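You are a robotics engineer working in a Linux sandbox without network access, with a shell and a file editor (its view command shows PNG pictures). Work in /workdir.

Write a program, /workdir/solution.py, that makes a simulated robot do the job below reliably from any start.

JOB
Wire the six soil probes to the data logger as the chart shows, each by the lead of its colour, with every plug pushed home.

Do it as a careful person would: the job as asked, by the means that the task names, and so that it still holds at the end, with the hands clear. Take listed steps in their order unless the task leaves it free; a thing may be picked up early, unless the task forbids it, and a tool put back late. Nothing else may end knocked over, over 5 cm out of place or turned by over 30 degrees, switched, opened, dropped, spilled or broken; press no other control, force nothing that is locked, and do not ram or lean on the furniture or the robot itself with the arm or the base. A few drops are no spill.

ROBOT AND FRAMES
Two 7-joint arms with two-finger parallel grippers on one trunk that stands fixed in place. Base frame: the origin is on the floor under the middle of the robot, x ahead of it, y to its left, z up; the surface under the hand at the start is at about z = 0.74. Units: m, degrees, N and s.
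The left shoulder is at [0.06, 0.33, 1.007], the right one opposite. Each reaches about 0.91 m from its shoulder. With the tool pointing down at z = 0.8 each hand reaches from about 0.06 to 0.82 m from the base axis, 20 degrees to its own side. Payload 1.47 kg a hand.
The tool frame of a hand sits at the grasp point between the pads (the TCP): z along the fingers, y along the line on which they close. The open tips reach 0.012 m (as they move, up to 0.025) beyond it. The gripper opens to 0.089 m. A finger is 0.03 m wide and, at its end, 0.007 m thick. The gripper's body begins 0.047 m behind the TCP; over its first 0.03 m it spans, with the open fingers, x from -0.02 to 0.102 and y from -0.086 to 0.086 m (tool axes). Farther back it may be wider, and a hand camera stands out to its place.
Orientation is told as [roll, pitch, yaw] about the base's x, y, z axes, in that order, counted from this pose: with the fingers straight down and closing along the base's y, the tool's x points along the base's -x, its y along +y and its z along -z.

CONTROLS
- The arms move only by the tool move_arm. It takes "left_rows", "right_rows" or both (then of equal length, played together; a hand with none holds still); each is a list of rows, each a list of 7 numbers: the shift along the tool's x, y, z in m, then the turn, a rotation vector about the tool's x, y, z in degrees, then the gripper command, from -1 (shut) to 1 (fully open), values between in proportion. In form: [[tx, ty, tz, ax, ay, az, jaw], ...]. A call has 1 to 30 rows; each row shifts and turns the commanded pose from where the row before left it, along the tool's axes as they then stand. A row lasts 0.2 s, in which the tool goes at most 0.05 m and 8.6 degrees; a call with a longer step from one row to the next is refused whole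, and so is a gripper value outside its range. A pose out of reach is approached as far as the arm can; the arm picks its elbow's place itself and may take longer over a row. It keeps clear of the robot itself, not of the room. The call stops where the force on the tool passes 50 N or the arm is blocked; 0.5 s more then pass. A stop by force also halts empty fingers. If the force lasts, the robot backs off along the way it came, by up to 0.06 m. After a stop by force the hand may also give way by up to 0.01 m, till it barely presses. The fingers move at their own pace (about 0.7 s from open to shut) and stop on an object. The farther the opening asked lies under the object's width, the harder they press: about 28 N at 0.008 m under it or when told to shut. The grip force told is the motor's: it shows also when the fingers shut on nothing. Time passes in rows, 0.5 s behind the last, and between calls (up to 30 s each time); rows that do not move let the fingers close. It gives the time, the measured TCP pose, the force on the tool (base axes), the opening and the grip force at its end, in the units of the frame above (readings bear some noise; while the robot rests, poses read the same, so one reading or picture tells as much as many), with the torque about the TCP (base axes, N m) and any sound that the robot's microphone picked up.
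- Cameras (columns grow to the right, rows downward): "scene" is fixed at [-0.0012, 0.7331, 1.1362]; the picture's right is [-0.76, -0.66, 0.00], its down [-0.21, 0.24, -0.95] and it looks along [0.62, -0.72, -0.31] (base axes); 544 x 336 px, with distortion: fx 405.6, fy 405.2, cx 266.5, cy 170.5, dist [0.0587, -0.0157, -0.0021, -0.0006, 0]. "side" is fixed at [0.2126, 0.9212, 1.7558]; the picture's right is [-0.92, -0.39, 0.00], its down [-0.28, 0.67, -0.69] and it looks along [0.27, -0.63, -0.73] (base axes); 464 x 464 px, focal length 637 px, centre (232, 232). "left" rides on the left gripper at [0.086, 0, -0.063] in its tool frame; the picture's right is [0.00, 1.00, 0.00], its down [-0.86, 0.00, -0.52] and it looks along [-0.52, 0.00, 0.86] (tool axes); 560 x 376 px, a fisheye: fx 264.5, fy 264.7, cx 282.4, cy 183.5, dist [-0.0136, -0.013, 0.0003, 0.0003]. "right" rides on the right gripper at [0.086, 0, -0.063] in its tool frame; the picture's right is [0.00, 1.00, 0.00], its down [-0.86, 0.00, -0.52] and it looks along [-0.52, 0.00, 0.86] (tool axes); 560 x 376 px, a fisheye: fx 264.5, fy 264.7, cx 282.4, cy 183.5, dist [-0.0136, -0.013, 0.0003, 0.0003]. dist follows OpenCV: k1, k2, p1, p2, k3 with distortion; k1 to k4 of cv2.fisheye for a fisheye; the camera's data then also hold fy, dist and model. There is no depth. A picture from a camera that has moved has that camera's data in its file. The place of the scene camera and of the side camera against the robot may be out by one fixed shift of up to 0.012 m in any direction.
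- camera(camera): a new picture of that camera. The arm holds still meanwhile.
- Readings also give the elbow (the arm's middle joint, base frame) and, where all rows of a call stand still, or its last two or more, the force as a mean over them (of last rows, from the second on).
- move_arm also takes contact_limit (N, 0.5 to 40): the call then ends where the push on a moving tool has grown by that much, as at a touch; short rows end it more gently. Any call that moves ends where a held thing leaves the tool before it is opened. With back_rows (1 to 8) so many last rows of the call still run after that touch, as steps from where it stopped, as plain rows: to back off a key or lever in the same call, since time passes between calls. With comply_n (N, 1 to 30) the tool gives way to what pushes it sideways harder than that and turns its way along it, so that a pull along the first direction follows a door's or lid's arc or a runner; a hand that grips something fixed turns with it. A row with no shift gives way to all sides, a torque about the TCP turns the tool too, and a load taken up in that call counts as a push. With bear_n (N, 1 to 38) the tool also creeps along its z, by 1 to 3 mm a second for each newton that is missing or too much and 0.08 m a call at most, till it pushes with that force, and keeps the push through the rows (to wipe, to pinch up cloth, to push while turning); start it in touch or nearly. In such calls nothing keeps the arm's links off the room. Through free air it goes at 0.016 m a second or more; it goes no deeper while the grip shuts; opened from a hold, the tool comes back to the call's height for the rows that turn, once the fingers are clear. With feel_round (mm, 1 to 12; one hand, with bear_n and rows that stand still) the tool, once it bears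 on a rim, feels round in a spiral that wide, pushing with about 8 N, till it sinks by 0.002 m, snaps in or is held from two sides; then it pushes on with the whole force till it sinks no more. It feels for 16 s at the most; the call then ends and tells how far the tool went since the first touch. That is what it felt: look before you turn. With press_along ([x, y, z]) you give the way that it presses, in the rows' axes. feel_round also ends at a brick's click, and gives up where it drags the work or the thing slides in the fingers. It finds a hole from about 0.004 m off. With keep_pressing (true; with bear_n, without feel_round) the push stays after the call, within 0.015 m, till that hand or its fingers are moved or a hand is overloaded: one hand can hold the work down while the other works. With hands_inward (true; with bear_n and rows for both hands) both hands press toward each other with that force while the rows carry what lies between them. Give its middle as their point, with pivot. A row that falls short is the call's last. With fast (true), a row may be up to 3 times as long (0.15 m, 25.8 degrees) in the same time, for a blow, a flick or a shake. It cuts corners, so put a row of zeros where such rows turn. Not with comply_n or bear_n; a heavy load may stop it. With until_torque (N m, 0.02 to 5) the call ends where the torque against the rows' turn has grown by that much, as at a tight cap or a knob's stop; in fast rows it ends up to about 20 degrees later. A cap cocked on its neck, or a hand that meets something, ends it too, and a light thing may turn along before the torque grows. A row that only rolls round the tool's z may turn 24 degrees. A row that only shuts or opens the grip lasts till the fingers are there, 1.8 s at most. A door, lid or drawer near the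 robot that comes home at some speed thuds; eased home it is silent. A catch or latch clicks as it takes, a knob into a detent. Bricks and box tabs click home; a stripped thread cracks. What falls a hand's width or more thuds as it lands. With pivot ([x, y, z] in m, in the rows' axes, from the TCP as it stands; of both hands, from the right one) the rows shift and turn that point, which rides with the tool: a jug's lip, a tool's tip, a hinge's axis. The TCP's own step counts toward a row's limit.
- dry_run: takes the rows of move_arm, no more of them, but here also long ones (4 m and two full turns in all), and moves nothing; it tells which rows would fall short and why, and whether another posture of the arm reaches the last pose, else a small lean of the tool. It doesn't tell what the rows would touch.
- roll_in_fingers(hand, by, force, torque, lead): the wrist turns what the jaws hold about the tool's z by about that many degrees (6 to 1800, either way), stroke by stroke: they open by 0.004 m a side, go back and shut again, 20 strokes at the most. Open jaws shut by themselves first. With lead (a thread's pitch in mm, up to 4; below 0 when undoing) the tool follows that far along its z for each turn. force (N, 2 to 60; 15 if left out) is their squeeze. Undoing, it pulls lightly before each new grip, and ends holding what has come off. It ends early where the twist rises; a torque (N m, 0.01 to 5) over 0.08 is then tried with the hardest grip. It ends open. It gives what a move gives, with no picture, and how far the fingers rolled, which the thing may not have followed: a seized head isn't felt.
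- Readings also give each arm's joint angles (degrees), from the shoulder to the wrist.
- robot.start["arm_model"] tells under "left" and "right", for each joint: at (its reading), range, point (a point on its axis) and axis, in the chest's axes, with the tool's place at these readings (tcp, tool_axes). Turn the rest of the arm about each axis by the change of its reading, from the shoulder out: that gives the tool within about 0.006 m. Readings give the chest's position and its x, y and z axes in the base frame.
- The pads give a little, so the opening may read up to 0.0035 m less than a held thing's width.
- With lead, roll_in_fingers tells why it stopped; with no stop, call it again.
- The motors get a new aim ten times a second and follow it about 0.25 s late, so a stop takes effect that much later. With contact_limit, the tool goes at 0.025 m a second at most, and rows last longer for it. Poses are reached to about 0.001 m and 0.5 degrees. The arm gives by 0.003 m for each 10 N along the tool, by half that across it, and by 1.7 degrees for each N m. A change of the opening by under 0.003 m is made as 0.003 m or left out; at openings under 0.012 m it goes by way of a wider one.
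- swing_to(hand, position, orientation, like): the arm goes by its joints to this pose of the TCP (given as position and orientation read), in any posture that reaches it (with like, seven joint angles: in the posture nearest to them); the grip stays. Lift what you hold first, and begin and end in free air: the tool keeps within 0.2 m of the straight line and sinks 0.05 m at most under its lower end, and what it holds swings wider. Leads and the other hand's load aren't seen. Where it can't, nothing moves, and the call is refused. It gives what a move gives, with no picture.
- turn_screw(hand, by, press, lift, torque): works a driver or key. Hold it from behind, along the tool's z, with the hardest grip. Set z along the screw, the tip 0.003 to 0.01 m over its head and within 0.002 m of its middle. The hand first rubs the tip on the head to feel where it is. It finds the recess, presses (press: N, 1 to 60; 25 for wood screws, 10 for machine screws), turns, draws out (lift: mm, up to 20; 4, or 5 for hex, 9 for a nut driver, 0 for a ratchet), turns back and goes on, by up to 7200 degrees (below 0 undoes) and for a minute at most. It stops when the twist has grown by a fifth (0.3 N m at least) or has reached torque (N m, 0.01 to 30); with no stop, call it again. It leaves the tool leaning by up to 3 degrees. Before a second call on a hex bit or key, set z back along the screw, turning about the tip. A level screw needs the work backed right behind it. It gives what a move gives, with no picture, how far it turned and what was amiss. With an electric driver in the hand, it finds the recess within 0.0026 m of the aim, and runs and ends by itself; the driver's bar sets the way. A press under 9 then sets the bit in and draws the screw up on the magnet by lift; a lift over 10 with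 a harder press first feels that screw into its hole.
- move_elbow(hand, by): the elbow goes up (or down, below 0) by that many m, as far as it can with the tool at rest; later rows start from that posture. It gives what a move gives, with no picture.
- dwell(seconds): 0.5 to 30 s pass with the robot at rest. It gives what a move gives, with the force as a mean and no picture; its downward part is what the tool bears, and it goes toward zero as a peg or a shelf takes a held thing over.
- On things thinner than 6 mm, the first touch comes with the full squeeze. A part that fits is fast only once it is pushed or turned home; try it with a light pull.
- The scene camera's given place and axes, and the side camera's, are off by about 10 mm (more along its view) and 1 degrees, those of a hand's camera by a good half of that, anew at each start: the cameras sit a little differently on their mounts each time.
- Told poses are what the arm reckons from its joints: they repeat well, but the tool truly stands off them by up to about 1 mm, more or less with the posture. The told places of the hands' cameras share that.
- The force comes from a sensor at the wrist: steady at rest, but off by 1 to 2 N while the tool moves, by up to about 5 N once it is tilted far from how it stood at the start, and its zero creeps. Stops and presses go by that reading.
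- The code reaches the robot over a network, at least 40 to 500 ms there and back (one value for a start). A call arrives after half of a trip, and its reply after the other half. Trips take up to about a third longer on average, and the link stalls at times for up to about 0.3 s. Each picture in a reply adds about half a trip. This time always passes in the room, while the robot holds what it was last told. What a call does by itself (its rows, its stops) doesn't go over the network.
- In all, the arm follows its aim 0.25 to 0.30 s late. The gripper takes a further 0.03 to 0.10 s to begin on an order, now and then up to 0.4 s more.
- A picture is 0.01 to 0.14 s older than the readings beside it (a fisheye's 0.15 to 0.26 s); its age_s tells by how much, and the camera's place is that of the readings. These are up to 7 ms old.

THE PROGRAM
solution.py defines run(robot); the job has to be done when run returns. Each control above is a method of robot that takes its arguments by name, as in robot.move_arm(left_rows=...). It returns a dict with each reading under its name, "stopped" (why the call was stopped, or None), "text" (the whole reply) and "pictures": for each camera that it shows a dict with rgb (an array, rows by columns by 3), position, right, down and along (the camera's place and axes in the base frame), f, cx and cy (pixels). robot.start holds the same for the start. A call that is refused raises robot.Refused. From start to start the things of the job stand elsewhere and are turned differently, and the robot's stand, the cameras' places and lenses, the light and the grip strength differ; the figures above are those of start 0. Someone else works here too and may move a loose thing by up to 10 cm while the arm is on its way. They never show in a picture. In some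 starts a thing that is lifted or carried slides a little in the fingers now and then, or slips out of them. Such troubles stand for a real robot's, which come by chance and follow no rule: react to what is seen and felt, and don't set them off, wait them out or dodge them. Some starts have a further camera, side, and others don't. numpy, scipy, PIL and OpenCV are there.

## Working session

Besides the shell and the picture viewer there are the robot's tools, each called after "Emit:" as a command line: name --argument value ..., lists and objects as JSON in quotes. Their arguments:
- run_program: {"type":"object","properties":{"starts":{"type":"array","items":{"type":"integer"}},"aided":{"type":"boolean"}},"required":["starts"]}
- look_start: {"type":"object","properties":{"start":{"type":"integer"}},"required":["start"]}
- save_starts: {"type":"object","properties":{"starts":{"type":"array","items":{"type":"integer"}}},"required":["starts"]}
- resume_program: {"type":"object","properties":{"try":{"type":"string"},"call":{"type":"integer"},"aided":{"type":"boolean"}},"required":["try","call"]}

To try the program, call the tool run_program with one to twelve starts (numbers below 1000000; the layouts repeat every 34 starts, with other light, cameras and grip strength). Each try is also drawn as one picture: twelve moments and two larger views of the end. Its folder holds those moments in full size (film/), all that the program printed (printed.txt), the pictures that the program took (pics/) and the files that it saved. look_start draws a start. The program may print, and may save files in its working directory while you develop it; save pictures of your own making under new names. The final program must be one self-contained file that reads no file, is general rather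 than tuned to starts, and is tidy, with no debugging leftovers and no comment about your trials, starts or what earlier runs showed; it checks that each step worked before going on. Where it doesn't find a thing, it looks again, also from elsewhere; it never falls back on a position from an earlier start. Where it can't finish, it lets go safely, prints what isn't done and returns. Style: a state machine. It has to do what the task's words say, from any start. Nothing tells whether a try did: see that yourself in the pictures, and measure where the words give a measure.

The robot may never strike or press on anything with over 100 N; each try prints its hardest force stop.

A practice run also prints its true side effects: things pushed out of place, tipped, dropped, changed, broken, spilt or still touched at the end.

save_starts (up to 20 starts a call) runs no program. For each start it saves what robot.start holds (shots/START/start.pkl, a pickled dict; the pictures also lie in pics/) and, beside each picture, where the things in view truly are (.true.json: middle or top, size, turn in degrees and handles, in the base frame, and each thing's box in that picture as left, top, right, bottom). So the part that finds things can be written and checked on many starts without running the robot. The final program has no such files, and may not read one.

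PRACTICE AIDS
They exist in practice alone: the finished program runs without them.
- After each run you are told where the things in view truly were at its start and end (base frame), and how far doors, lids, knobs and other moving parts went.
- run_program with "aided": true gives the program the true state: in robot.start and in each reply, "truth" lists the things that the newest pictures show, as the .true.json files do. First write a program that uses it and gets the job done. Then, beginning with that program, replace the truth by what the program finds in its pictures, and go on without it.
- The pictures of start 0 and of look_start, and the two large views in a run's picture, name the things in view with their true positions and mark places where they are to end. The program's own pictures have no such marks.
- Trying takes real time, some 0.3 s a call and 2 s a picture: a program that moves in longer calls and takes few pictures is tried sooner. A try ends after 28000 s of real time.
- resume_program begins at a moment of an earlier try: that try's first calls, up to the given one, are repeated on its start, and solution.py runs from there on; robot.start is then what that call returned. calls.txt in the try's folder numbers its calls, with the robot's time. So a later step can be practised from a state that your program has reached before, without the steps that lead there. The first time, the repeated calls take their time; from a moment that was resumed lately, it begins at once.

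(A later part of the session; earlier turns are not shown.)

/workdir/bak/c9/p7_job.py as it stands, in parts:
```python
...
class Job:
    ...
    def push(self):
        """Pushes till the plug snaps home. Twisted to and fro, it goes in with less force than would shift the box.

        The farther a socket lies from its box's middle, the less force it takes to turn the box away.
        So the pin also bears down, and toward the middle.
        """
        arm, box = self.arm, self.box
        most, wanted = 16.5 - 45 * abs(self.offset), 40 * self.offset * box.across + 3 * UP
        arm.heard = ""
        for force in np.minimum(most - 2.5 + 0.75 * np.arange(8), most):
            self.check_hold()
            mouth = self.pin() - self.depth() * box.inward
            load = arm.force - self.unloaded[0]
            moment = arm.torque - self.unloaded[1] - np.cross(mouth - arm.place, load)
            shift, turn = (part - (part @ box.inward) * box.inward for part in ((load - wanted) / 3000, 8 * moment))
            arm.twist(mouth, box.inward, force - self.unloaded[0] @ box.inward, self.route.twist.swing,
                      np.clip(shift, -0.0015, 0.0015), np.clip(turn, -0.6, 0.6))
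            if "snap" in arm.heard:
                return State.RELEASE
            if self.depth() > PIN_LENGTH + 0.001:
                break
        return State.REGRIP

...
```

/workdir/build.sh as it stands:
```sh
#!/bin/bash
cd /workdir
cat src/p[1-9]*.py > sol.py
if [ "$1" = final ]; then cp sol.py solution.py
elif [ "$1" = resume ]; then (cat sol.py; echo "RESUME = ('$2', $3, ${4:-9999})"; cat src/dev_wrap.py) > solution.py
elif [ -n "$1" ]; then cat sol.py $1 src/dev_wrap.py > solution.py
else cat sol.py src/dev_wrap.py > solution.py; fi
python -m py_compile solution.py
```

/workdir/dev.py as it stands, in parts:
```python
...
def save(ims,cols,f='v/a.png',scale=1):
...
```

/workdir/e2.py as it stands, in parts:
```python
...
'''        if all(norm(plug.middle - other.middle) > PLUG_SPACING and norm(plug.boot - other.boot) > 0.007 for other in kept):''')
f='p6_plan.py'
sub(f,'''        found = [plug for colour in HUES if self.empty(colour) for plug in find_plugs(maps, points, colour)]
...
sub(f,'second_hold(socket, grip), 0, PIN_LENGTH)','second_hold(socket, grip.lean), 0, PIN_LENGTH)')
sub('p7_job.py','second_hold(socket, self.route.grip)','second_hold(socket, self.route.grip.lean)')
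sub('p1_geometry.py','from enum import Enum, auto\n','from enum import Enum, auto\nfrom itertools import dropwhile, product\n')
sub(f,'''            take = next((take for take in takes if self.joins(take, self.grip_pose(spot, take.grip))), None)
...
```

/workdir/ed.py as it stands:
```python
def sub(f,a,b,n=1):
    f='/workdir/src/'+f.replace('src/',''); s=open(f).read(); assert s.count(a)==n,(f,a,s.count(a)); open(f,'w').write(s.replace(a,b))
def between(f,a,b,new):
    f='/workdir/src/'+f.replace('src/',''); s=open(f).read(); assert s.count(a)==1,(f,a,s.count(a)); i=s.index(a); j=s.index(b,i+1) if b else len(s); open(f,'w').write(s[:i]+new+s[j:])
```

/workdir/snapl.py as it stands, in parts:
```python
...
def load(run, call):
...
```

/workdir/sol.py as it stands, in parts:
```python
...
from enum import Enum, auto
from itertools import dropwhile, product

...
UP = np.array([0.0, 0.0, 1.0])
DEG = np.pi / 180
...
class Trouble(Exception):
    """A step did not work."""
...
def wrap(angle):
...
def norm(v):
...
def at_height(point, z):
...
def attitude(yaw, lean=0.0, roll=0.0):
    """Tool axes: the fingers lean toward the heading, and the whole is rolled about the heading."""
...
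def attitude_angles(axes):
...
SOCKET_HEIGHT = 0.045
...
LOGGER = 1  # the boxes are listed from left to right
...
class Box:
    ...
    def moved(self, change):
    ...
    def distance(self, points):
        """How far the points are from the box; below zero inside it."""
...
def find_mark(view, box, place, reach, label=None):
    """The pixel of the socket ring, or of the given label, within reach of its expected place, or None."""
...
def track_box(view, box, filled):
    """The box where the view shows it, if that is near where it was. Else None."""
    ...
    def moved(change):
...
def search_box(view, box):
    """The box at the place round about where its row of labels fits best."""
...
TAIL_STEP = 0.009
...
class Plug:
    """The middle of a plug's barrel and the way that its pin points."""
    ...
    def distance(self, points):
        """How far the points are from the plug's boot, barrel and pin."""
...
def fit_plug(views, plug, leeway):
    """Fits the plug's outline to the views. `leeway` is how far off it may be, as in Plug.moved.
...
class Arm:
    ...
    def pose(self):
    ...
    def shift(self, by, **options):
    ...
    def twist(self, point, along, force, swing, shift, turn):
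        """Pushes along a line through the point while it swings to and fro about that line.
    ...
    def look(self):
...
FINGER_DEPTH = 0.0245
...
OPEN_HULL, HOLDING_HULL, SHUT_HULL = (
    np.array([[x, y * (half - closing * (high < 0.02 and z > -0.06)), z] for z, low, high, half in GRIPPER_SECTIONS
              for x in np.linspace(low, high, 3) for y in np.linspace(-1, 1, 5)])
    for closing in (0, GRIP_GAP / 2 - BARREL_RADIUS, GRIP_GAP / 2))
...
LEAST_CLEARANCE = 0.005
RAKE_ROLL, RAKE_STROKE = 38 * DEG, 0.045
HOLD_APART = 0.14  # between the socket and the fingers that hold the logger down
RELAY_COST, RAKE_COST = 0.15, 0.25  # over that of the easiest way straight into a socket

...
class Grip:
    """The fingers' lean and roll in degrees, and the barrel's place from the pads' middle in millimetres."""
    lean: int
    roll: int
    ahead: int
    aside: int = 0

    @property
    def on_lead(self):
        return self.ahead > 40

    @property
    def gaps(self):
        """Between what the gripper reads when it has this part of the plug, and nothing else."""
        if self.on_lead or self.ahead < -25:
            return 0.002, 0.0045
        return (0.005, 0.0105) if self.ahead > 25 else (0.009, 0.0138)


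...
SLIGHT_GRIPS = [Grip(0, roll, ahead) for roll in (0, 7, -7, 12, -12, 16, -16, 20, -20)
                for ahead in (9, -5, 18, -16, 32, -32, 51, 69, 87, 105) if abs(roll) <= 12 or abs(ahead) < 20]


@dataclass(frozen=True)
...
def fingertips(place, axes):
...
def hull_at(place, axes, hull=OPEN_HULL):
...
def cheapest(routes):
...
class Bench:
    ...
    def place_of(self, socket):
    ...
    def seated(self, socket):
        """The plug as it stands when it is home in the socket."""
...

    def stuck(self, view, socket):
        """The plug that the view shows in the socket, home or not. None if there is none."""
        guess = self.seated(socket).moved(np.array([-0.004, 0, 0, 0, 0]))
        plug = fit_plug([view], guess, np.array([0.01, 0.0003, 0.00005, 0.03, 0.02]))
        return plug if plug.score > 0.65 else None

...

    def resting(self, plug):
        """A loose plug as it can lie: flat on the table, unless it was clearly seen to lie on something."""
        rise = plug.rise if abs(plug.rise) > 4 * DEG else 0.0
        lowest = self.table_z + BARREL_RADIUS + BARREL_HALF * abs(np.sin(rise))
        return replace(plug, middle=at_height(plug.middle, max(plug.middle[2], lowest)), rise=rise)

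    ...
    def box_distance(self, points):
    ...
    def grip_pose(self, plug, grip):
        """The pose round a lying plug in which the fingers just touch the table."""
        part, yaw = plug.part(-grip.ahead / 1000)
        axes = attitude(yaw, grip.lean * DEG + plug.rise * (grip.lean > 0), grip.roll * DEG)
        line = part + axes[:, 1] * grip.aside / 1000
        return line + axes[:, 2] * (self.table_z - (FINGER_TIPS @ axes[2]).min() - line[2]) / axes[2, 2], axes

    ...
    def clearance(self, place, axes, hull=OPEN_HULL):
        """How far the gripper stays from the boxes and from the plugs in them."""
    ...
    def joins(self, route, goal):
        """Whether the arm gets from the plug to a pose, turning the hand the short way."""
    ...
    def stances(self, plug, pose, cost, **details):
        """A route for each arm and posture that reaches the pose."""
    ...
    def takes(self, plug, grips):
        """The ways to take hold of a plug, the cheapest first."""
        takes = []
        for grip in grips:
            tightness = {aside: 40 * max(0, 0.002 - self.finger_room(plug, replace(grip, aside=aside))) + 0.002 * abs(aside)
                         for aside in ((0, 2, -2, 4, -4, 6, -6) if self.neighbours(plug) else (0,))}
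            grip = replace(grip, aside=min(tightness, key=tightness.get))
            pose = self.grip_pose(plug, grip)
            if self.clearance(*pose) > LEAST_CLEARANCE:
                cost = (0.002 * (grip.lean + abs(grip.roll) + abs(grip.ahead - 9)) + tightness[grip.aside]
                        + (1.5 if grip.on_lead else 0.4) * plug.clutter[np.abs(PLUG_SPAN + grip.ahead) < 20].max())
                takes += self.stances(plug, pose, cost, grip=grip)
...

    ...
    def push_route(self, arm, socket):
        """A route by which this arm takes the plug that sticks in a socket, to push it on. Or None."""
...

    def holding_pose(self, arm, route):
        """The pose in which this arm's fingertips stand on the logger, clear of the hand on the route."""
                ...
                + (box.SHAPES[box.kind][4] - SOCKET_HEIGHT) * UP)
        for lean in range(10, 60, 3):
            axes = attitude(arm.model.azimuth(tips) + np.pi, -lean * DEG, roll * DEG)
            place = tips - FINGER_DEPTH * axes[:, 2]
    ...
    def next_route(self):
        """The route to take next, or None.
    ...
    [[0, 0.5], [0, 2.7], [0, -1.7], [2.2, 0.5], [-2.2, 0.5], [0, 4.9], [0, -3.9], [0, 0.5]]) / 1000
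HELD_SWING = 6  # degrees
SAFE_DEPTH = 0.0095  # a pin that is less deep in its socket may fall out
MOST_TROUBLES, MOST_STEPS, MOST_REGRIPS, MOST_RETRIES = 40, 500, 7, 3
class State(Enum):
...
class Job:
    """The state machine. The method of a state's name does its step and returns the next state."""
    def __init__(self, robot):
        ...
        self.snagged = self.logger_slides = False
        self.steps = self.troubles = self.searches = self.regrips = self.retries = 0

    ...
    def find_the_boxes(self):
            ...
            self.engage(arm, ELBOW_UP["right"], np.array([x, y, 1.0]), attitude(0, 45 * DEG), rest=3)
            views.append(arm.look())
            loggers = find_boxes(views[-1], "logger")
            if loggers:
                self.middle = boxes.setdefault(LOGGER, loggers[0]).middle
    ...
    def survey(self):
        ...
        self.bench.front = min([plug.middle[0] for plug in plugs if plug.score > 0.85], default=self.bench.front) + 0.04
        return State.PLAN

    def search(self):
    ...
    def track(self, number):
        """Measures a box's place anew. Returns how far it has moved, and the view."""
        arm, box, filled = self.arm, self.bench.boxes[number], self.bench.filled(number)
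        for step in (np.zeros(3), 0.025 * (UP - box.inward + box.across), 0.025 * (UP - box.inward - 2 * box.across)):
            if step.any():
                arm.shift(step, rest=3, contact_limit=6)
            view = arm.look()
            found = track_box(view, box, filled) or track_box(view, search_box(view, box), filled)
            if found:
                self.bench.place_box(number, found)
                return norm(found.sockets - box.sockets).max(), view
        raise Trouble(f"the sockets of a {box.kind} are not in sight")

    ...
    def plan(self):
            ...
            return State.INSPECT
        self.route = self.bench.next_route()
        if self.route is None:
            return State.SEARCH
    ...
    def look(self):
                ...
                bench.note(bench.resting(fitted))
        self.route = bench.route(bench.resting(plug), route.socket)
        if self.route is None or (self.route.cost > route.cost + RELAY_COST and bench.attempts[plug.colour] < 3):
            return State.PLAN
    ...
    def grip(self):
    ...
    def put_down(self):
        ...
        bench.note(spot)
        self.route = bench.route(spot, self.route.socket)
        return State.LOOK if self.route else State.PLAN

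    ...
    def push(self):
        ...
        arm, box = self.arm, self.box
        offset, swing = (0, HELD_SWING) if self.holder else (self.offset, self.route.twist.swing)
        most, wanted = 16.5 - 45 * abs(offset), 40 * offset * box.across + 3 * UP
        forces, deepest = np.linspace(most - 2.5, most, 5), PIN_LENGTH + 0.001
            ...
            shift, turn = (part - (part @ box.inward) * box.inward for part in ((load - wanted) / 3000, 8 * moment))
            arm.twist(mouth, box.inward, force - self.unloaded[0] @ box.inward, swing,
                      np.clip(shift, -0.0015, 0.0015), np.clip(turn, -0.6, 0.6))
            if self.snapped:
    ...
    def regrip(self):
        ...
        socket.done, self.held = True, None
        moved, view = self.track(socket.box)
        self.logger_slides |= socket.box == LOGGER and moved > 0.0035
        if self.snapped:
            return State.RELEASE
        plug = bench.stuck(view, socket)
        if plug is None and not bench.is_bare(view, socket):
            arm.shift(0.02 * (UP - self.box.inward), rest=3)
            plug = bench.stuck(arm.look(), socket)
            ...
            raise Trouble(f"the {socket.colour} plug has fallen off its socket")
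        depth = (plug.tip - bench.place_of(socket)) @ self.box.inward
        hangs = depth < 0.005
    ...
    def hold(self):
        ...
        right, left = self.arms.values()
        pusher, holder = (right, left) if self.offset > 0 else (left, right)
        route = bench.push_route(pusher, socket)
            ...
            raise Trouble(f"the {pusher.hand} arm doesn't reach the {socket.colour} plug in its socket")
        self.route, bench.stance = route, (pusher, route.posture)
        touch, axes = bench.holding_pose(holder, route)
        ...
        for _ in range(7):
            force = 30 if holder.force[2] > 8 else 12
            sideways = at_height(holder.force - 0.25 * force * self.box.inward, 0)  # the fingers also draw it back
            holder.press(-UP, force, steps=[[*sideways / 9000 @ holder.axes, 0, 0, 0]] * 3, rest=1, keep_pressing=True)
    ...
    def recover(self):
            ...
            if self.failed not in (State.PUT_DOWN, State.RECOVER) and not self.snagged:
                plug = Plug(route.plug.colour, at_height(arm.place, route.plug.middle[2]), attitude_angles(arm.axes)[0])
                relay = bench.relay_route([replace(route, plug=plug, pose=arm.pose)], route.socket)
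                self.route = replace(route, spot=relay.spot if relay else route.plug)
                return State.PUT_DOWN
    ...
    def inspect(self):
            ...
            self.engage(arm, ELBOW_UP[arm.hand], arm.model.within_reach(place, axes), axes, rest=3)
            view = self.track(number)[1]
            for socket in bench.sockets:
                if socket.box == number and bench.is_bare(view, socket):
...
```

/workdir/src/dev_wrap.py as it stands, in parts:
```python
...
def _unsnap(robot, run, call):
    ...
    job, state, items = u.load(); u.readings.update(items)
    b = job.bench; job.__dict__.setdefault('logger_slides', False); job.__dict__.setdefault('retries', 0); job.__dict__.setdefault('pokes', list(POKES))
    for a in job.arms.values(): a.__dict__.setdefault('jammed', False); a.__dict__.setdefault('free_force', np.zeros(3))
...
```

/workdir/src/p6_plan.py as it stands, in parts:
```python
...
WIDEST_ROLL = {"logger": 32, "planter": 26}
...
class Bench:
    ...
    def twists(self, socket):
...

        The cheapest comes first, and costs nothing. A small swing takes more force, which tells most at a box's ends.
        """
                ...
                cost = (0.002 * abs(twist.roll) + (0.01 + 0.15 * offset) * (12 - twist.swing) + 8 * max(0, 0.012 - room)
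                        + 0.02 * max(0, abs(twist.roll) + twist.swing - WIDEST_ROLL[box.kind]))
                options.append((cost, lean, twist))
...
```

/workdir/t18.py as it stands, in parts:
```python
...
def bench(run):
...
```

View /workdir/v/a.png

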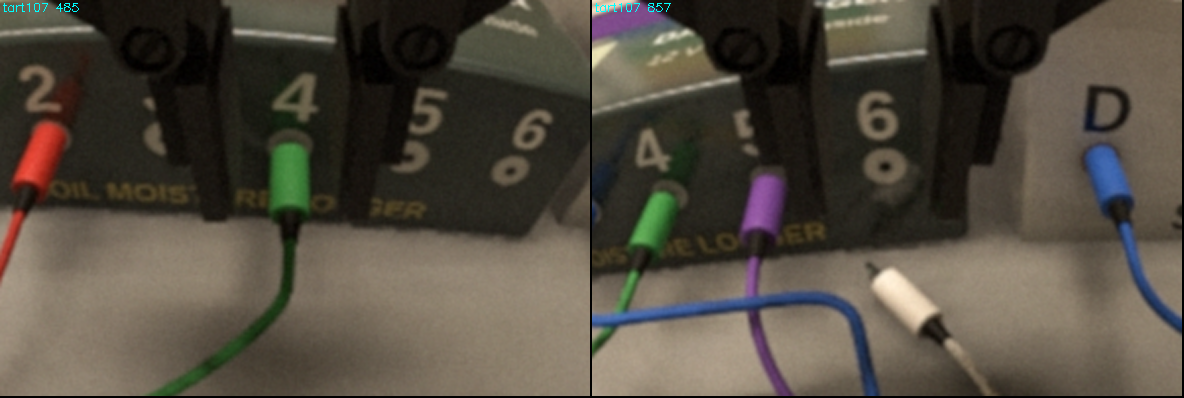

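```bash
cd /workdir && cat > e1.py <<'EOF'
from ed import *
f='p7_job.py'
sub(f,'''HELD_SWING = 6  # degrees
SAFE_DEPTH = 0.0095  #''','''SAFE_DEPTH = 0.011  #''')
sub(f,'''        offset, swing = (0, HELD_SWING) if self.holder else (self.offset, self.route.twist.swing)
''','''        offset = 0 if self.holder else self.offset
''')
sub(f,'''box.inward, swing,
''','''box.inward, self.route.twist.swing,
''')
# track returns all views
sub(f,'''Returns how far it has moved, and the view."""
        arm, box, filled = self.arm, self.bench.boxes[number], self.bench.filled(number)
''','''Returns how far it has moved, and the views that it took."""
        arm, box, filled, views = self.arm, self.bench.boxes[number], self.bench.filled(number), []
''')
sub(f,'''            view = arm.look()
            found = track_box(view, box, filled) or track_box(view, search_box(view, box), filled)
''','''            views.append(arm.look())
            found = track_box(views[-1], box, filled) or track_box(views[-1], search_box(views[-1], box), filled)
''')
sub(f,'''.max(), view
''','''.max(), views
''')
sub(f,'''        moved, view = self.track(socket.box)
''','''        moved, views = self.track(socket.box)
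''')
between(f,'''        plug = bench.stuck(view, socket)
''','''        depth = (plug.tip''','''        if bench.stuck(views, socket) is None and not bench.is_bare(views, socket):
            arm.shift(0.02 * (UP - self.box.inward), rest=3)
            views.append(arm.look())
        if bench.is_bare(views, socket):
            socket.done, self.searches = False, 0
            raise Trouble(f"the {socket.colour} plug has fallen off its socket")
        plug = bench.stuck(views, socket)
        if plug is None:
            raise Trouble(f"the {socket.colour} plug can't be seen in its socket")
''')
sub(f,'''            view = self.track(number)[1]
''','''            views = self.track(number)[1]
''')
sub(f,'''bench.is_bare(view, socket):
                    socket.done''','''bench.is_bare(views, socket):
                    socket.done''')
# look loop
sub(f,'''self.searches = self.regrips = self.retries = 0''','''self.searches = self.looks = self.regrips = self.retries = 0''')
sub(f,'''        self.route = self.bench.next_route()
''','''        self.route, self.looks = self.bench.next_route(), 0
''')
sub(f,'''            return State.PLAN
        for fitted in plugs:''','''            return State.PLAN if route.grip else State.RAKE
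        for fitted in plugs:''')
sub(f,'''        self.route = bench.route(bench.resting(plug), route.socket)
        if self.route is None or''','''        self.looks += 1
        if self.looks < 3 or norm(plug.middle - route.plug.middle) > 0.003:
            self.route = bench.route(bench.resting(plug), route.socket)
        if self.route is None or''')
sub(f,'''        self.route = bench.route(spot, self.route.socket)
''','''        self.route, self.looks = bench.route(spot, self.route.socket), 0
''')
# backward grip
sub(f,'''                plug = Plug(route.plug.colour, at_height(arm.place, route.plug.middle[2]), attitude_angles(arm.axes)[0])
''','''                plug = Plug(route.plug.colour, at_height(arm.place, route.plug.middle[2]),
                            wrap(attitude_angles(arm.axes)[0] - route.grip.turn * DEG))
''')
# hold
between(f,'''        pusher, holder = (right, left) if self.offset > 0''','''        self.route, bench.stance = route, (pusher''','''        route = bench.held_route(socket)
        if route is None:
            raise Trouble(f"the arms don't reach both the logger and the {socket.colour} plug in it")
        pusher, holder = (right, left) if route.arm is right else (left, right)
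''')
sub(f,'''            force = 30 if holder''','''            force = 34 if holder''')
sub(f,'''0.25 * force * self.box.inward''','''0.22 * force * self.box.inward''')
f='p6_plan.py'
sub(f,'''HOLD_APART = 0.14  # between the socket and the fingers that hold the logger down
''','''HOLD_APART = 0.095  # at least, between the socket and the fingers that hold the logger down
''')
sub(f,'''    """The fingers' lean and roll in degrees, and the barrel's place from the pads' middle in millimetres."""
    lean: int
    roll: int
    ahead: int
    aside: int = 0
''','''    """The fingers' lean and roll, the barrel's place from the pads' middle, and the hand's turn from the plug's
    heading, in degrees and millimetres."""
    lean: int
    roll: int
    ahead: int
    aside: int = 0
    turn: int = 0
''')
sub(f,'''if abs(roll) <= 12 or abs(ahead) < 20]
''','''if abs(roll) <= 12 or abs(ahead) < 20]
SLIGHT_GRIPS += [replace(grip, turn=180) for grip in SLIGHT_GRIPS if abs(grip.roll) in (0, 12) and abs(grip.ahead) < 20]
''')
sub(f,'''        axes = attitude(yaw, grip.lean''','''        axes = attitude(yaw + grip.turn * DEG, grip.lean''')
sub(f,'''abs(grip.ahead - 9)) + tightness''','''abs(grip.ahead - 9) + grip.turn / 9) + tightness''')
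between(f,'''    def stuck(self, view, socket):''','''    def resting(self''','''    def stuck(self, views, socket):
        """The plug that one of the views shows in the socket, home or not. None if there is none."""
        guess = self.seated(socket).moved(np.array([-0.004, 0, 0, 0, 0]))
        plugs = (fit_plug([view], guess, np.array([0.01, 0.0003, 0.00005, 0.03, 0.02])) for view in views)
        return next((plug for plug in plugs if plug.score > 0.65), None)

    def is_bare(self, views, socket):
        """Whether the views show the socket with no plug in it."""
        marks = (find_mark(view, self.boxes[socket.box], self.place_of(socket), 0.002) for view in views)
        return self.stuck(views, socket) is None and any(mark is not None for mark in marks)

''')
between(f,'''    def holding_pose(self, arm, route):''','''        for lean in range(10, 60, 3):''','''    def held_route(self, socket):
        """A route to push the plug on while the other hand holds the logger, best on the side of its middle."""
        box, routes = self.boxes[LOGGER], []
        for pusher, holder in permutations(self.arms.values()):
            route = self.push_route(pusher, socket)
            off_middle = route and abs((fingertips(*self.holding_pose(holder, route)) - box.middle) @ box.across)
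            if route and off_middle < box.SHAPES[box.kind][2] / 2 - 0.02:
                routes.append(replace(route, cost=route.cost + 2 * off_middle))
        return cheapest(routes)

    def holding_pose(self, arm, route):
        """The pose in which this arm's fingertips stand on the logger, clear of the hand on the route."""
        socket, box = route.socket, self.boxes[LOGGER]
        toward = max(0, -arm.side * route.twist.roll)
        roll = arm.side * (20 + toward / 2)
        tips = (self.place_of(socket) - arm.side * (HOLD_APART + 0.002 * toward) * box.across + 0.035 * box.inward
                + (box.SHAPES[box.kind][4] - SOCKET_HEIGHT) * UP)
''')
sub('p1_geometry.py','dropwhile, product','dropwhile, permutations, product')
sub('dev_wrap.py',"job.__dict__.setdefault('retries', 0);","job.__dict__.setdefault('retries', 0); job.__dict__.setdefault('looks', 0);")
EOF
python e1.py; ./build.sh; python t_names.py; grep -n "TAIL_STEP" src/p3_plugs.py; cat > t_b.py <<'EOF'
import snapl
from snapl import *
from sol import *
np.set_printoptions(precision=3,suppress=True,linewidth=200)
job=snapl.load('083_start103',594)[0]; b=job.bench; plug=b.loose['purple'][0]
targets = [(plug.middle, 0.015, 0)] + [(plug.tail[i], 0.006, TAIL_STEP * i) for i in range(2, len(plug.tail), 1)]
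for target,margin,d in targets:
    box = min(b.boxes, key=lambda box: box.distance(target)); o=[]
    for side in (1,-1):
      for roll in (38,):
        axes = attitude(box.yaw + side * np.pi / 2, 0, -side * roll*DEG)
        place = at_height(target + margin * box.inward, b.table_z) - axes @ [0, side * 0.007, FINGER_DEPTH]
        H=np.vstack([hull_at(place+l*UP,axes,SHUT_HULL) for l in (0,0.018)])
        o.append((side,round(1000*b.box_distance(H).min()),round(1000*min(b.seated(s).distance(H).min() for s in b.sockets if s.done)),len(b.stances(plug,(place,axes),0))))
    print(target[:2],box.kind,round(1000*box.distance(target)),o)
EOF
python t_b.py; python t_a.py | head -6 | cut -c1-250
```

```text
undefined set()
unknown attrs {'swing_to', 'Refused', 'move_arm', 'camera'}
unused set()
long []
12:TAIL_STEP = 0.009
44:        count = -(ahead + BARREL_HALF + BOOT_LENGTH) / TAIL_STEP - 1
162:        place = place - TAIL_STEP * heading(yaw)
[ 0.573 -0.135] logger 10 [(1, -16, 2, 4), (-1, -16, 2, 3)]
[ 0.569 -0.186] logger 15 [(1, -2, 3, 4), (-1, -2, 3, 3)]
[ 0.567 -0.195] logger 17 [(1, -1, 12, 4), (-1, -1, 12, 3)]
[ 0.567 -0.204] logger 21 [(1, -1, 20, 4), (-1, -1, 20, 2)]
[ 0.567 -0.213] planter 18 [(1, -1, 16, 4), (-1, -1, 23, 2)]
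[ 0.567 -0.222] planter 11 [(1, -8, 14, 4), (-1, -8, 15, 2)]
[ 0.566 -0.231] planter 9 [(1, -8, 7, 4), (-1, -8, 7, 2)]
[ 0.566 -0.24 ] planter 10 [(1, -7, -2, 4), (-1, -7, -2, 2)]
[ 0.566 -0.249] planter 12 [(1, -6, -1, 2), (-1, -6, -1, 1)]
[ 0.566 -0.258] planter 13 [(1, -4, -3, 2), (-1, -4, -3, 1)]
[ 0.566 -0.267] planter 14 [(1, -3, 0, 2), (-1, -3, 0, 1)]
[ 0.566 -0.276] planter 15 [(1, -2, -5, 2), (-1, -2, -5, 1)]
[ 0.566 -0.285] planter 17 [(1, 0, 1, 2), (-1, 0, 1, 1)]
[ 0.565 -0.294] planter 19 [(1, 2, 10, 2), (-1, 2, 10, 1)]
[ 0.564 -0.303] planter 21 [(1, 4, 6, 2), (-1, 4, 6, 1)]
083_start102 689 front 0.46373768626124956
 plug [ 0.605 -0.128  0.746] 170.0 0.82847816 boxd 0.07430924949404863 tail 16
  firm takes 0 direct False
  slight 10 [('right', -60, (0, 12, 9, 0, 180), np.float32(0.15)), ('right', -25, (0, -12, 9, 0, 180), np.float32(0.15)), ('left', 10, (0, -12, 9, 0, 180), np.float32(0.15)), ('left', 10, (0, 0, -16, 0, 180), np.float32(0.17)), ('right', -60, (0, 12,
  spots 500 relay True rake False
  twists [(np.float64(0.0), 3, 0, 12), (np.float64(0.0), 12, 0, 12), (np.float64(0.0), 7, 0, 12), (np.float64(0.01), 3, 7, 12), (np.float64(0.01), 3, -7, 12), (np.float64(0.01), 12, 7, 12), (np.float64(0.01), 12, -7, 12), (np.float64(0.01), 7, 7, 12)
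```

```bash
cd /workdir && sed -n '5,20p;36,52p;150,200p' src/p3_plugs.py
```

```text
BOOT_LENGTH = 0.010
PIN_LENGTH = 0.014
PLUG_PROFILE = np.array([  # along the plug, and its radius there
    [-0.02, 0.0045], [-0.01, 0.007], [-0.003, 0.007], [0.003, 0.007], [0.01, 0.007], [0.02, 0.003], [0.026, 0.003]])
PLUG_SPAN = np.arange(-126, 53, 2)  # millimetres from the barrel's middle toward the pin
PLUG_SPACING = 0.011  # two plugs can't lie closer than this
MAP_STEP = 0.0015
TAIL_STEP = 0.009
HUES = {  # log(red / green) and log(blue / green), counted from the grey of the table
    "red": (0.86, -0.07), "yellow": (0.10, -0.82), "green": (-0.57, -0.46),
    "blue": (-0.45, 0.57), "purple": (0.45, 0.75), "white": (0.0, 0.0),
}


@dataclass
class Plug:
        return self.middle + self.axis * (BARREL_HALF + PIN_LENGTH)

    @property
    def boot(self):
        return self.middle - self.axis * (BARREL_HALF + BOOT_LENGTH / 2)

    def part(self, ahead):
        """The place and the yaw of the axis so far ahead of the barrel's middle. Behind the boot it follows the lead."""
        count = -(ahead + BARREL_HALF + BOOT_LENGTH) / TAIL_STEP - 1
        i = round(count)
        if not 0 < i < len(self.tail) - 1:
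            return self.middle + ahead * self.axis, self.yaw
        way = (self.tail[i - 1] - self.tail[i + 1]) / 2
        return self.tail[i] + (i - count) * way, np.arctan2(way[1], way[0])

    def distance(self, points):
        """How far the points are from the plug's boot, barrel and pin."""
    return map_coordinates(image, [cells[..., 1], cells[..., 0]], order=1)


def trace_lead(image, points, plug):
    """Points along the first stretch of a plug's lead. Where the map of its colour doesn't show it, it goes straight on."""
    place, yaw, tail = plug.middle - (BARREL_HALF + BOOT_LENGTH) * plug.axis, plug.yaw, []
    for _ in range(16):
        yaws = yaw + np.arange(-35, 36, 5) * DEG
        probes = place - np.multiply.outer(np.arange(0.004, 0.021, 0.002), [*map(heading, yaws)])
        seen = read_map(image, points, probes).mean(0) * np.cos(yaws - yaw)
        if seen.max() > 0.25:
            yaw = yaws[seen.argmax()]
        place = place - TAIL_STEP * heading(yaw)
        tail.append(place)
    return tuple(tail)


def find_clutter(maps, points, plug):
    """Along the plug and its lead: 1 where a lead crosses, and a little where one lies beside or its own is lost."""
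    places, yaws = zip(*map(plug.part, PLUG_SPAN / 1000))
    lefts = np.array([heading(yaw + np.pi / 2) for yaw in yaws])
    others, every = other_leads(maps, plug.colour), other_leads(maps, None)

    def seen(image, asides):
        return ramp(read_map(image, points, places + np.multiply.outer(asides, lefts) / 1000), 0.4, 0.8)

    left, right = (seen(every, [side * 11, side * 12]).max(0) for side in (1, -1))
    crossing = np.max([np.minimum(np.roll(left, k), np.roll(right, -k)) for k in range(-6, 7)], 0)
    lost = (PLUG_SPAN < -40) * (1 - seen(2 * maps[plug.colour], [-2, 0, 2]).max(0))
    beside = np.vstack([seen(others, np.arange(-18, 19, 2)), seen(every, [-18, -16, -14, 14, 16, 18]), lost])
    return np.max([crossing, ramp(seen(others, [-2, 0, 2]).mean(0), 0.3, 0.9), 0.2 * beside.max(0)], 0)


def find_plugs(maps, points, colour):
    """The plugs of a colour in the maps of the table. Other leads may lie over them."""
    own = maps[colour]
    covered = np.maximum(own, 0.6 * other_leads(maps, colour))
    rows, columns = np.nonzero(cv2.GaussianBlur(own, (0, 0), 0.003 / MAP_STEP) > 0.52)
    yaws = np.arange(0, 2 * np.pi, 10 * DEG)

    def share(image, along, aside):
        """For each place and yaw: a map's mean over these millimetres along and beside the plug."""
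        offsets = np.multiply.outer(np.exp(1j * yaws), np.add.outer(along, 1j * np.array(aside))) / (1000 * MAP_STEP)
        spots = np.round(np.add.outer(columns + 1j * rows, offsets))
        return image[np.clip(spots.imag.astype(int), 0, points.shape[0] - 1),
                     np.clip(spots.real.astype(int), 0, points.shape[1] - 1)].mean((-2, -1))

    barrel = share(covered, np.linspace(-12, 12, 7), [-4, 0, 4])
    spill = (share(own, np.linspace(-12, 12, 5), [-11, 11]) + share(own, [-21, 21], [-5, 5])) / 2
    boot = 0.4 + 0.5 * ramp(share(maps["black"], [-22, -20, -18], [-1.5, 1.5]), 0.1, 0.7)
    scores = barrel * (1 - spill) * (boot + 0.1 * share(own, [-29, -33], [0]))
```

```bash
cd /workdir && cat > e1.py <<'EOF'
from ed import *
f='p6_plan.py'
between(f,'''        targets = [(plug.middle, 0.015, 0)]''','''        return cheapest(route for route in routes if self.joins(route, (route.pose[0] + route.stroke''','''        targets = [(plug.middle, 0.015, 0)] + [(plug.tail[i], 0.006, TAIL_STEP * i) for i in range(2, len(plug.tail))]
        routes = []
        for (target, margin, distance), side in product(targets if self.box_distance(plug.middle) < 0.06 else (), (1, -1)):
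            box = min(self.boxes, key=lambda box: box.distance(target))
            axes = attitude(box.yaw + side * np.pi / 2, 0, -side * RAKE_ROLL)
            for slack in (0.005, 0.0025, 0, -0.002, -0.004):
                edge = at_height(target + (margin + slack) * box.inward, self.table_z)
                place, squeeze = edge - axes @ [0, side * 0.007, FINGER_DEPTH], max(0, -slack)
                room = min(self.clearance(place + lift * UP, axes, SHUT_HULL) for lift in (0, 0.018))
                if room > LEAST_CLEARANCE - squeeze / 2:
                    routes += self.stances(plug, (place, axes), RAKE_COST + 0.3 * distance + 40 * squeeze, socket=socket,
                                           stroke=-(RAKE_STROKE + 0.6 * distance) * box.inward)
                    break
''')
EOF
python e1.py; ./build.sh; python t_a.py | tail -3 | cut -c1-100; cat > t_c.py <<'EOF'
import re,glob,snapl
from snapl import *
from sol import *
rows=[]
for run in sorted(glob.glob('runs/083_start*'))+sorted(glob.glob('runs/080_start*')):
    L=open(run+'/out.txt').read().split('\n'); n=0; prev=None
    for i,l in enumerate(L):
        m=re.match(r'  #(\d+)',l)
        if m: n=int(m[1])
        if l.startswith(' == '):
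            st=l.split()[1]
            if prev=='GRIP' and (st=='CARRY' or 'not held well' in L[i-1]):
                try: job=snapl.load(run[5:],n)[0]
                except Exception as e: prev=st; continue
                h=job.held; g=job.route.grip
                # what happened next
                rest='\n'.join(L[i:i+140]); nxt=re.split(r' == (?:PLAN|LOOK)',rest)[0]
                rows.append((g.lean,abs(g.roll),round(1000*((h.middle-0.009*h.axis)[2]+FINGER_DEPTH),1),job.arm.gap*1000,st=='CARRY',nxt.count('  push '),'slipped' in nxt or 'REGRIP' in nxt,round(np.degrees(-h.rise))))
            prev=st
R=np.array(rows,float); np.save('grips.npy',R)
for lean in (3,7,12):
    r=R[R[:,0]==lean]; ok=r[r[:,4]==1]; bad=r[r[:,4]==0]
    print(lean,len(r),'ok depth pct',np.percentile(ok[:,2],[5,25,50,75,95]),'pushes',ok[:,5].mean().round(2),'regrip/slip',ok[:,6].mean().round(2))
    print('   rejected (depth,gap,roll):',[(b[2],round(b[3],1),int(b[1])) for b in bad.tolist()])
ok=R[R[:,4]==1]
for a,b in ((1,1.5),(1.5,2),(2,3),(3,4),(4,9)):
    r=ok[(ok[:,2]>=a)&(ok[:,2]<b)]; print(a,b,len(r),r[:,5].mean().round(2),r[:,6].mean().round(2))
EOF
python t_c.py 2>&1 | tail -12
```

```text
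  slight 0 []
  spots 500 relay False rake True
  twists [(np.float64(0.0), 3, 0, 12), (np.float64(0.0), 12, 0, 12), (np.float64(0.0), 7, 0, 12), (n
3 60 ok depth pct [2.38 3.4  3.9  4.2  5.7 ] pushes 2.6 regrip/slip 0.14
   rejected (depth,gap,roll): [(0.1, 12.8, 0), (1.0, 12.8, 0), (0.9, 12.7, 0)]
7 195 ok depth pct [1.9 2.5 2.8 3.2 4.8] pushes 2.83 regrip/slip 0.07
   rejected (depth,gap,roll): [(0.1, 12.8, 7), (0.8, 12.8, 0), (0.3, 12.8, 0), (-1.2, 12.0, 7), (0.7, 12.8, 7), (0.9, 12.8, 7), (0.4, 12.9, 0), (-0.8, 12.5, 0), (-2.3, 11.5, 7), (0.3, 12.9, 0)]
12 59 ok depth pct [1.1  1.5  1.8  2.75 6.85] pushes 4.94 regrip/slip 0.3
   rejected (depth,gap,roll): [(0.9, 12.9, 0), (0.7, 12.8, 0), (0.5, 12.8, 0), (-1.2, 12.3, 0), (1.0, 12.9, 0), (0.8, 12.9, 0), (0.9, 12.9, 0), (0.8, 12.9, 0), (0.9, 12.9, 0), (0.9, 12.9, 0), (1.0, 12.9, 0), (0.7, 12.7, 0)]
1 1.5 15 5.0 0.2
1.5 2 28 3.89 0.18
2 3 111 2.85 0.09
3 4 85 2.91 0.12
4 9 49 3.12 0.14
```

```bash
cd /workdir && for r in runs/074_start* runs/075_start* runs/076_start* runs/080_start* runs/083_start*; do python sl.py ${r#runs/} 2>/dev/null | sed "s/^/${r#runs\/} /"; done > all_sl.txt; python - <<'EOF'
import re,collections,numpy as np
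D=collections.defaultdict(list); low=set()
for l in open('/workdir/all_sl.txt'):
    m=re.search(r'^(\S+) \d+ \w+ \S+ c\S+ >(\d)\.(\d) (\w)(\S+) \((\d+),(-?\d+),9,-?\d+\)(?: r(-?\d+)/(\d+))?(.*)',l)
    if not m or 'relay' in l: continue
    rest=m[10]
    if not re.search(r'SNAP|REGRIP @',rest): continue
    box,n,lean=int(m[2]),int(m[3]),int(m[6])
    if box==1 and m[1] in low: continue
    cls=('L%d'%abs(2*n-5) if box==1 else 'P%d'%abs(n-1))
    first=re.split('REGRIP|SNAP',rest)[0]; pushes=len(re.findall(r' -?\d+\.\d(?= |$)',first))+('REGRIP' not in rest.split('SNAP')[0])
    mv=re.search(r'BOX\d ([+-]\d+) ([+-]\d+) ([+-][\d.]+)',rest); big=bool(mv and (abs(int(mv[1]))>=4 or abs(float(mv[3]))>2))
    if big and box==1: low.add(m[1])
    D[cls,lean].append((pushes,'REGRIP' in rest,big))
    if cls=='L5': D['L5 '+('near' if (n==0)==(m[4]=='l') else 'far'),lean].append((pushes,'REGRIP' in rest,big))
for k in sorted(D): a=np.array(D[k],float); print(k,len(a),'pushes %.1f regrip %.2f moved %d'%(a[:,0].mean(),a[:,1].mean(),a[:,2].sum()))
print(low)
EOF
```

```text
('L1', 3) 68 pushes 2.0 regrip 0.04 moved 1
('L1', 7) 28 pushes 1.8 regrip 0.04 moved 0
('L1', 12) 14 pushes 2.7 regrip 0.00 moved 0
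('L3', 3) 51 pushes 2.5 regrip 0.12 moved 0
('L3', 7) 38 pushes 2.5 regrip 0.08 moved 1
('L3', 12) 22 pushes 3.5 regrip 0.05 moved 0
('L5', 3) 23 pushes 3.8 regrip 0.09 moved 0
('L5', 7) 38 pushes 4.0 regrip 0.13 moved 0
('L5', 12) 50 pushes 4.6 regrip 0.42 moved 1
('L5 far', 3) 15 pushes 3.5 regrip 0.07 moved 0
('L5 far', 7) 18 pushes 3.9 regrip 0.06 moved 0
('L5 far', 12) 26 pushes 4.3 regrip 0.31 moved 1
('L5 near', 3) 8 pushes 4.2 regrip 0.12 moved 0
('L5 near', 7) 20 pushes 4.1 regrip 0.20 moved 0
('L5 near', 12) 24 pushes 4.8 regrip 0.54 moved 0
('P0', 7) 115 pushes 2.1 regrip 0.03 moved 0
('P0', 12) 1 pushes 2.0 regrip 0.00 moved 0
('P1', 7) 218 pushes 3.0 regrip 0.05 moved 0
('P1', 12) 17 pushes 3.7 regrip 0.35 moved 0
{'083_start107', '074_start62', '083_start108'}
```

```bash
cd /workdir && cat > e1.py <<'EOF'
from ed import *
f='p6_plan.py'
sub(f,'''                        + 0.02 * max(0, abs(twist.roll) + twist.swing - WIDEST_ROLL[box.kind]))''','''                        + 0.02 * max(0, abs(twist.roll) + twist.swing - WIDEST_ROLL[box.kind]) + 0.6 * offset * (lean > 7))''')
sub(f,'''A small swing takes more force, which tells most at a box's ends.''','''A small swing takes more force, and a wide lean grips the plug
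        less deeply. Both tell most at a box's ends.''')
EOF
python e1.py; cat > x_force2.py <<'EOF'

_survey = Job.survey
def _sv(s):
    st = _survey(s); s.logger_slides = True
    for k in s.bench.sockets:
        if k.box != LOGGER: k.done = k.home = True
    return st
Job.survey = _sv
Job.inspect = lambda s: State.RETRY
EOF
./build.sh x_force2.py; python t_names.py
```

```text
undefined set()
unknown attrs {'move_arm', 'camera', 'swing_to', 'Refused'}
unused set()
long []
```

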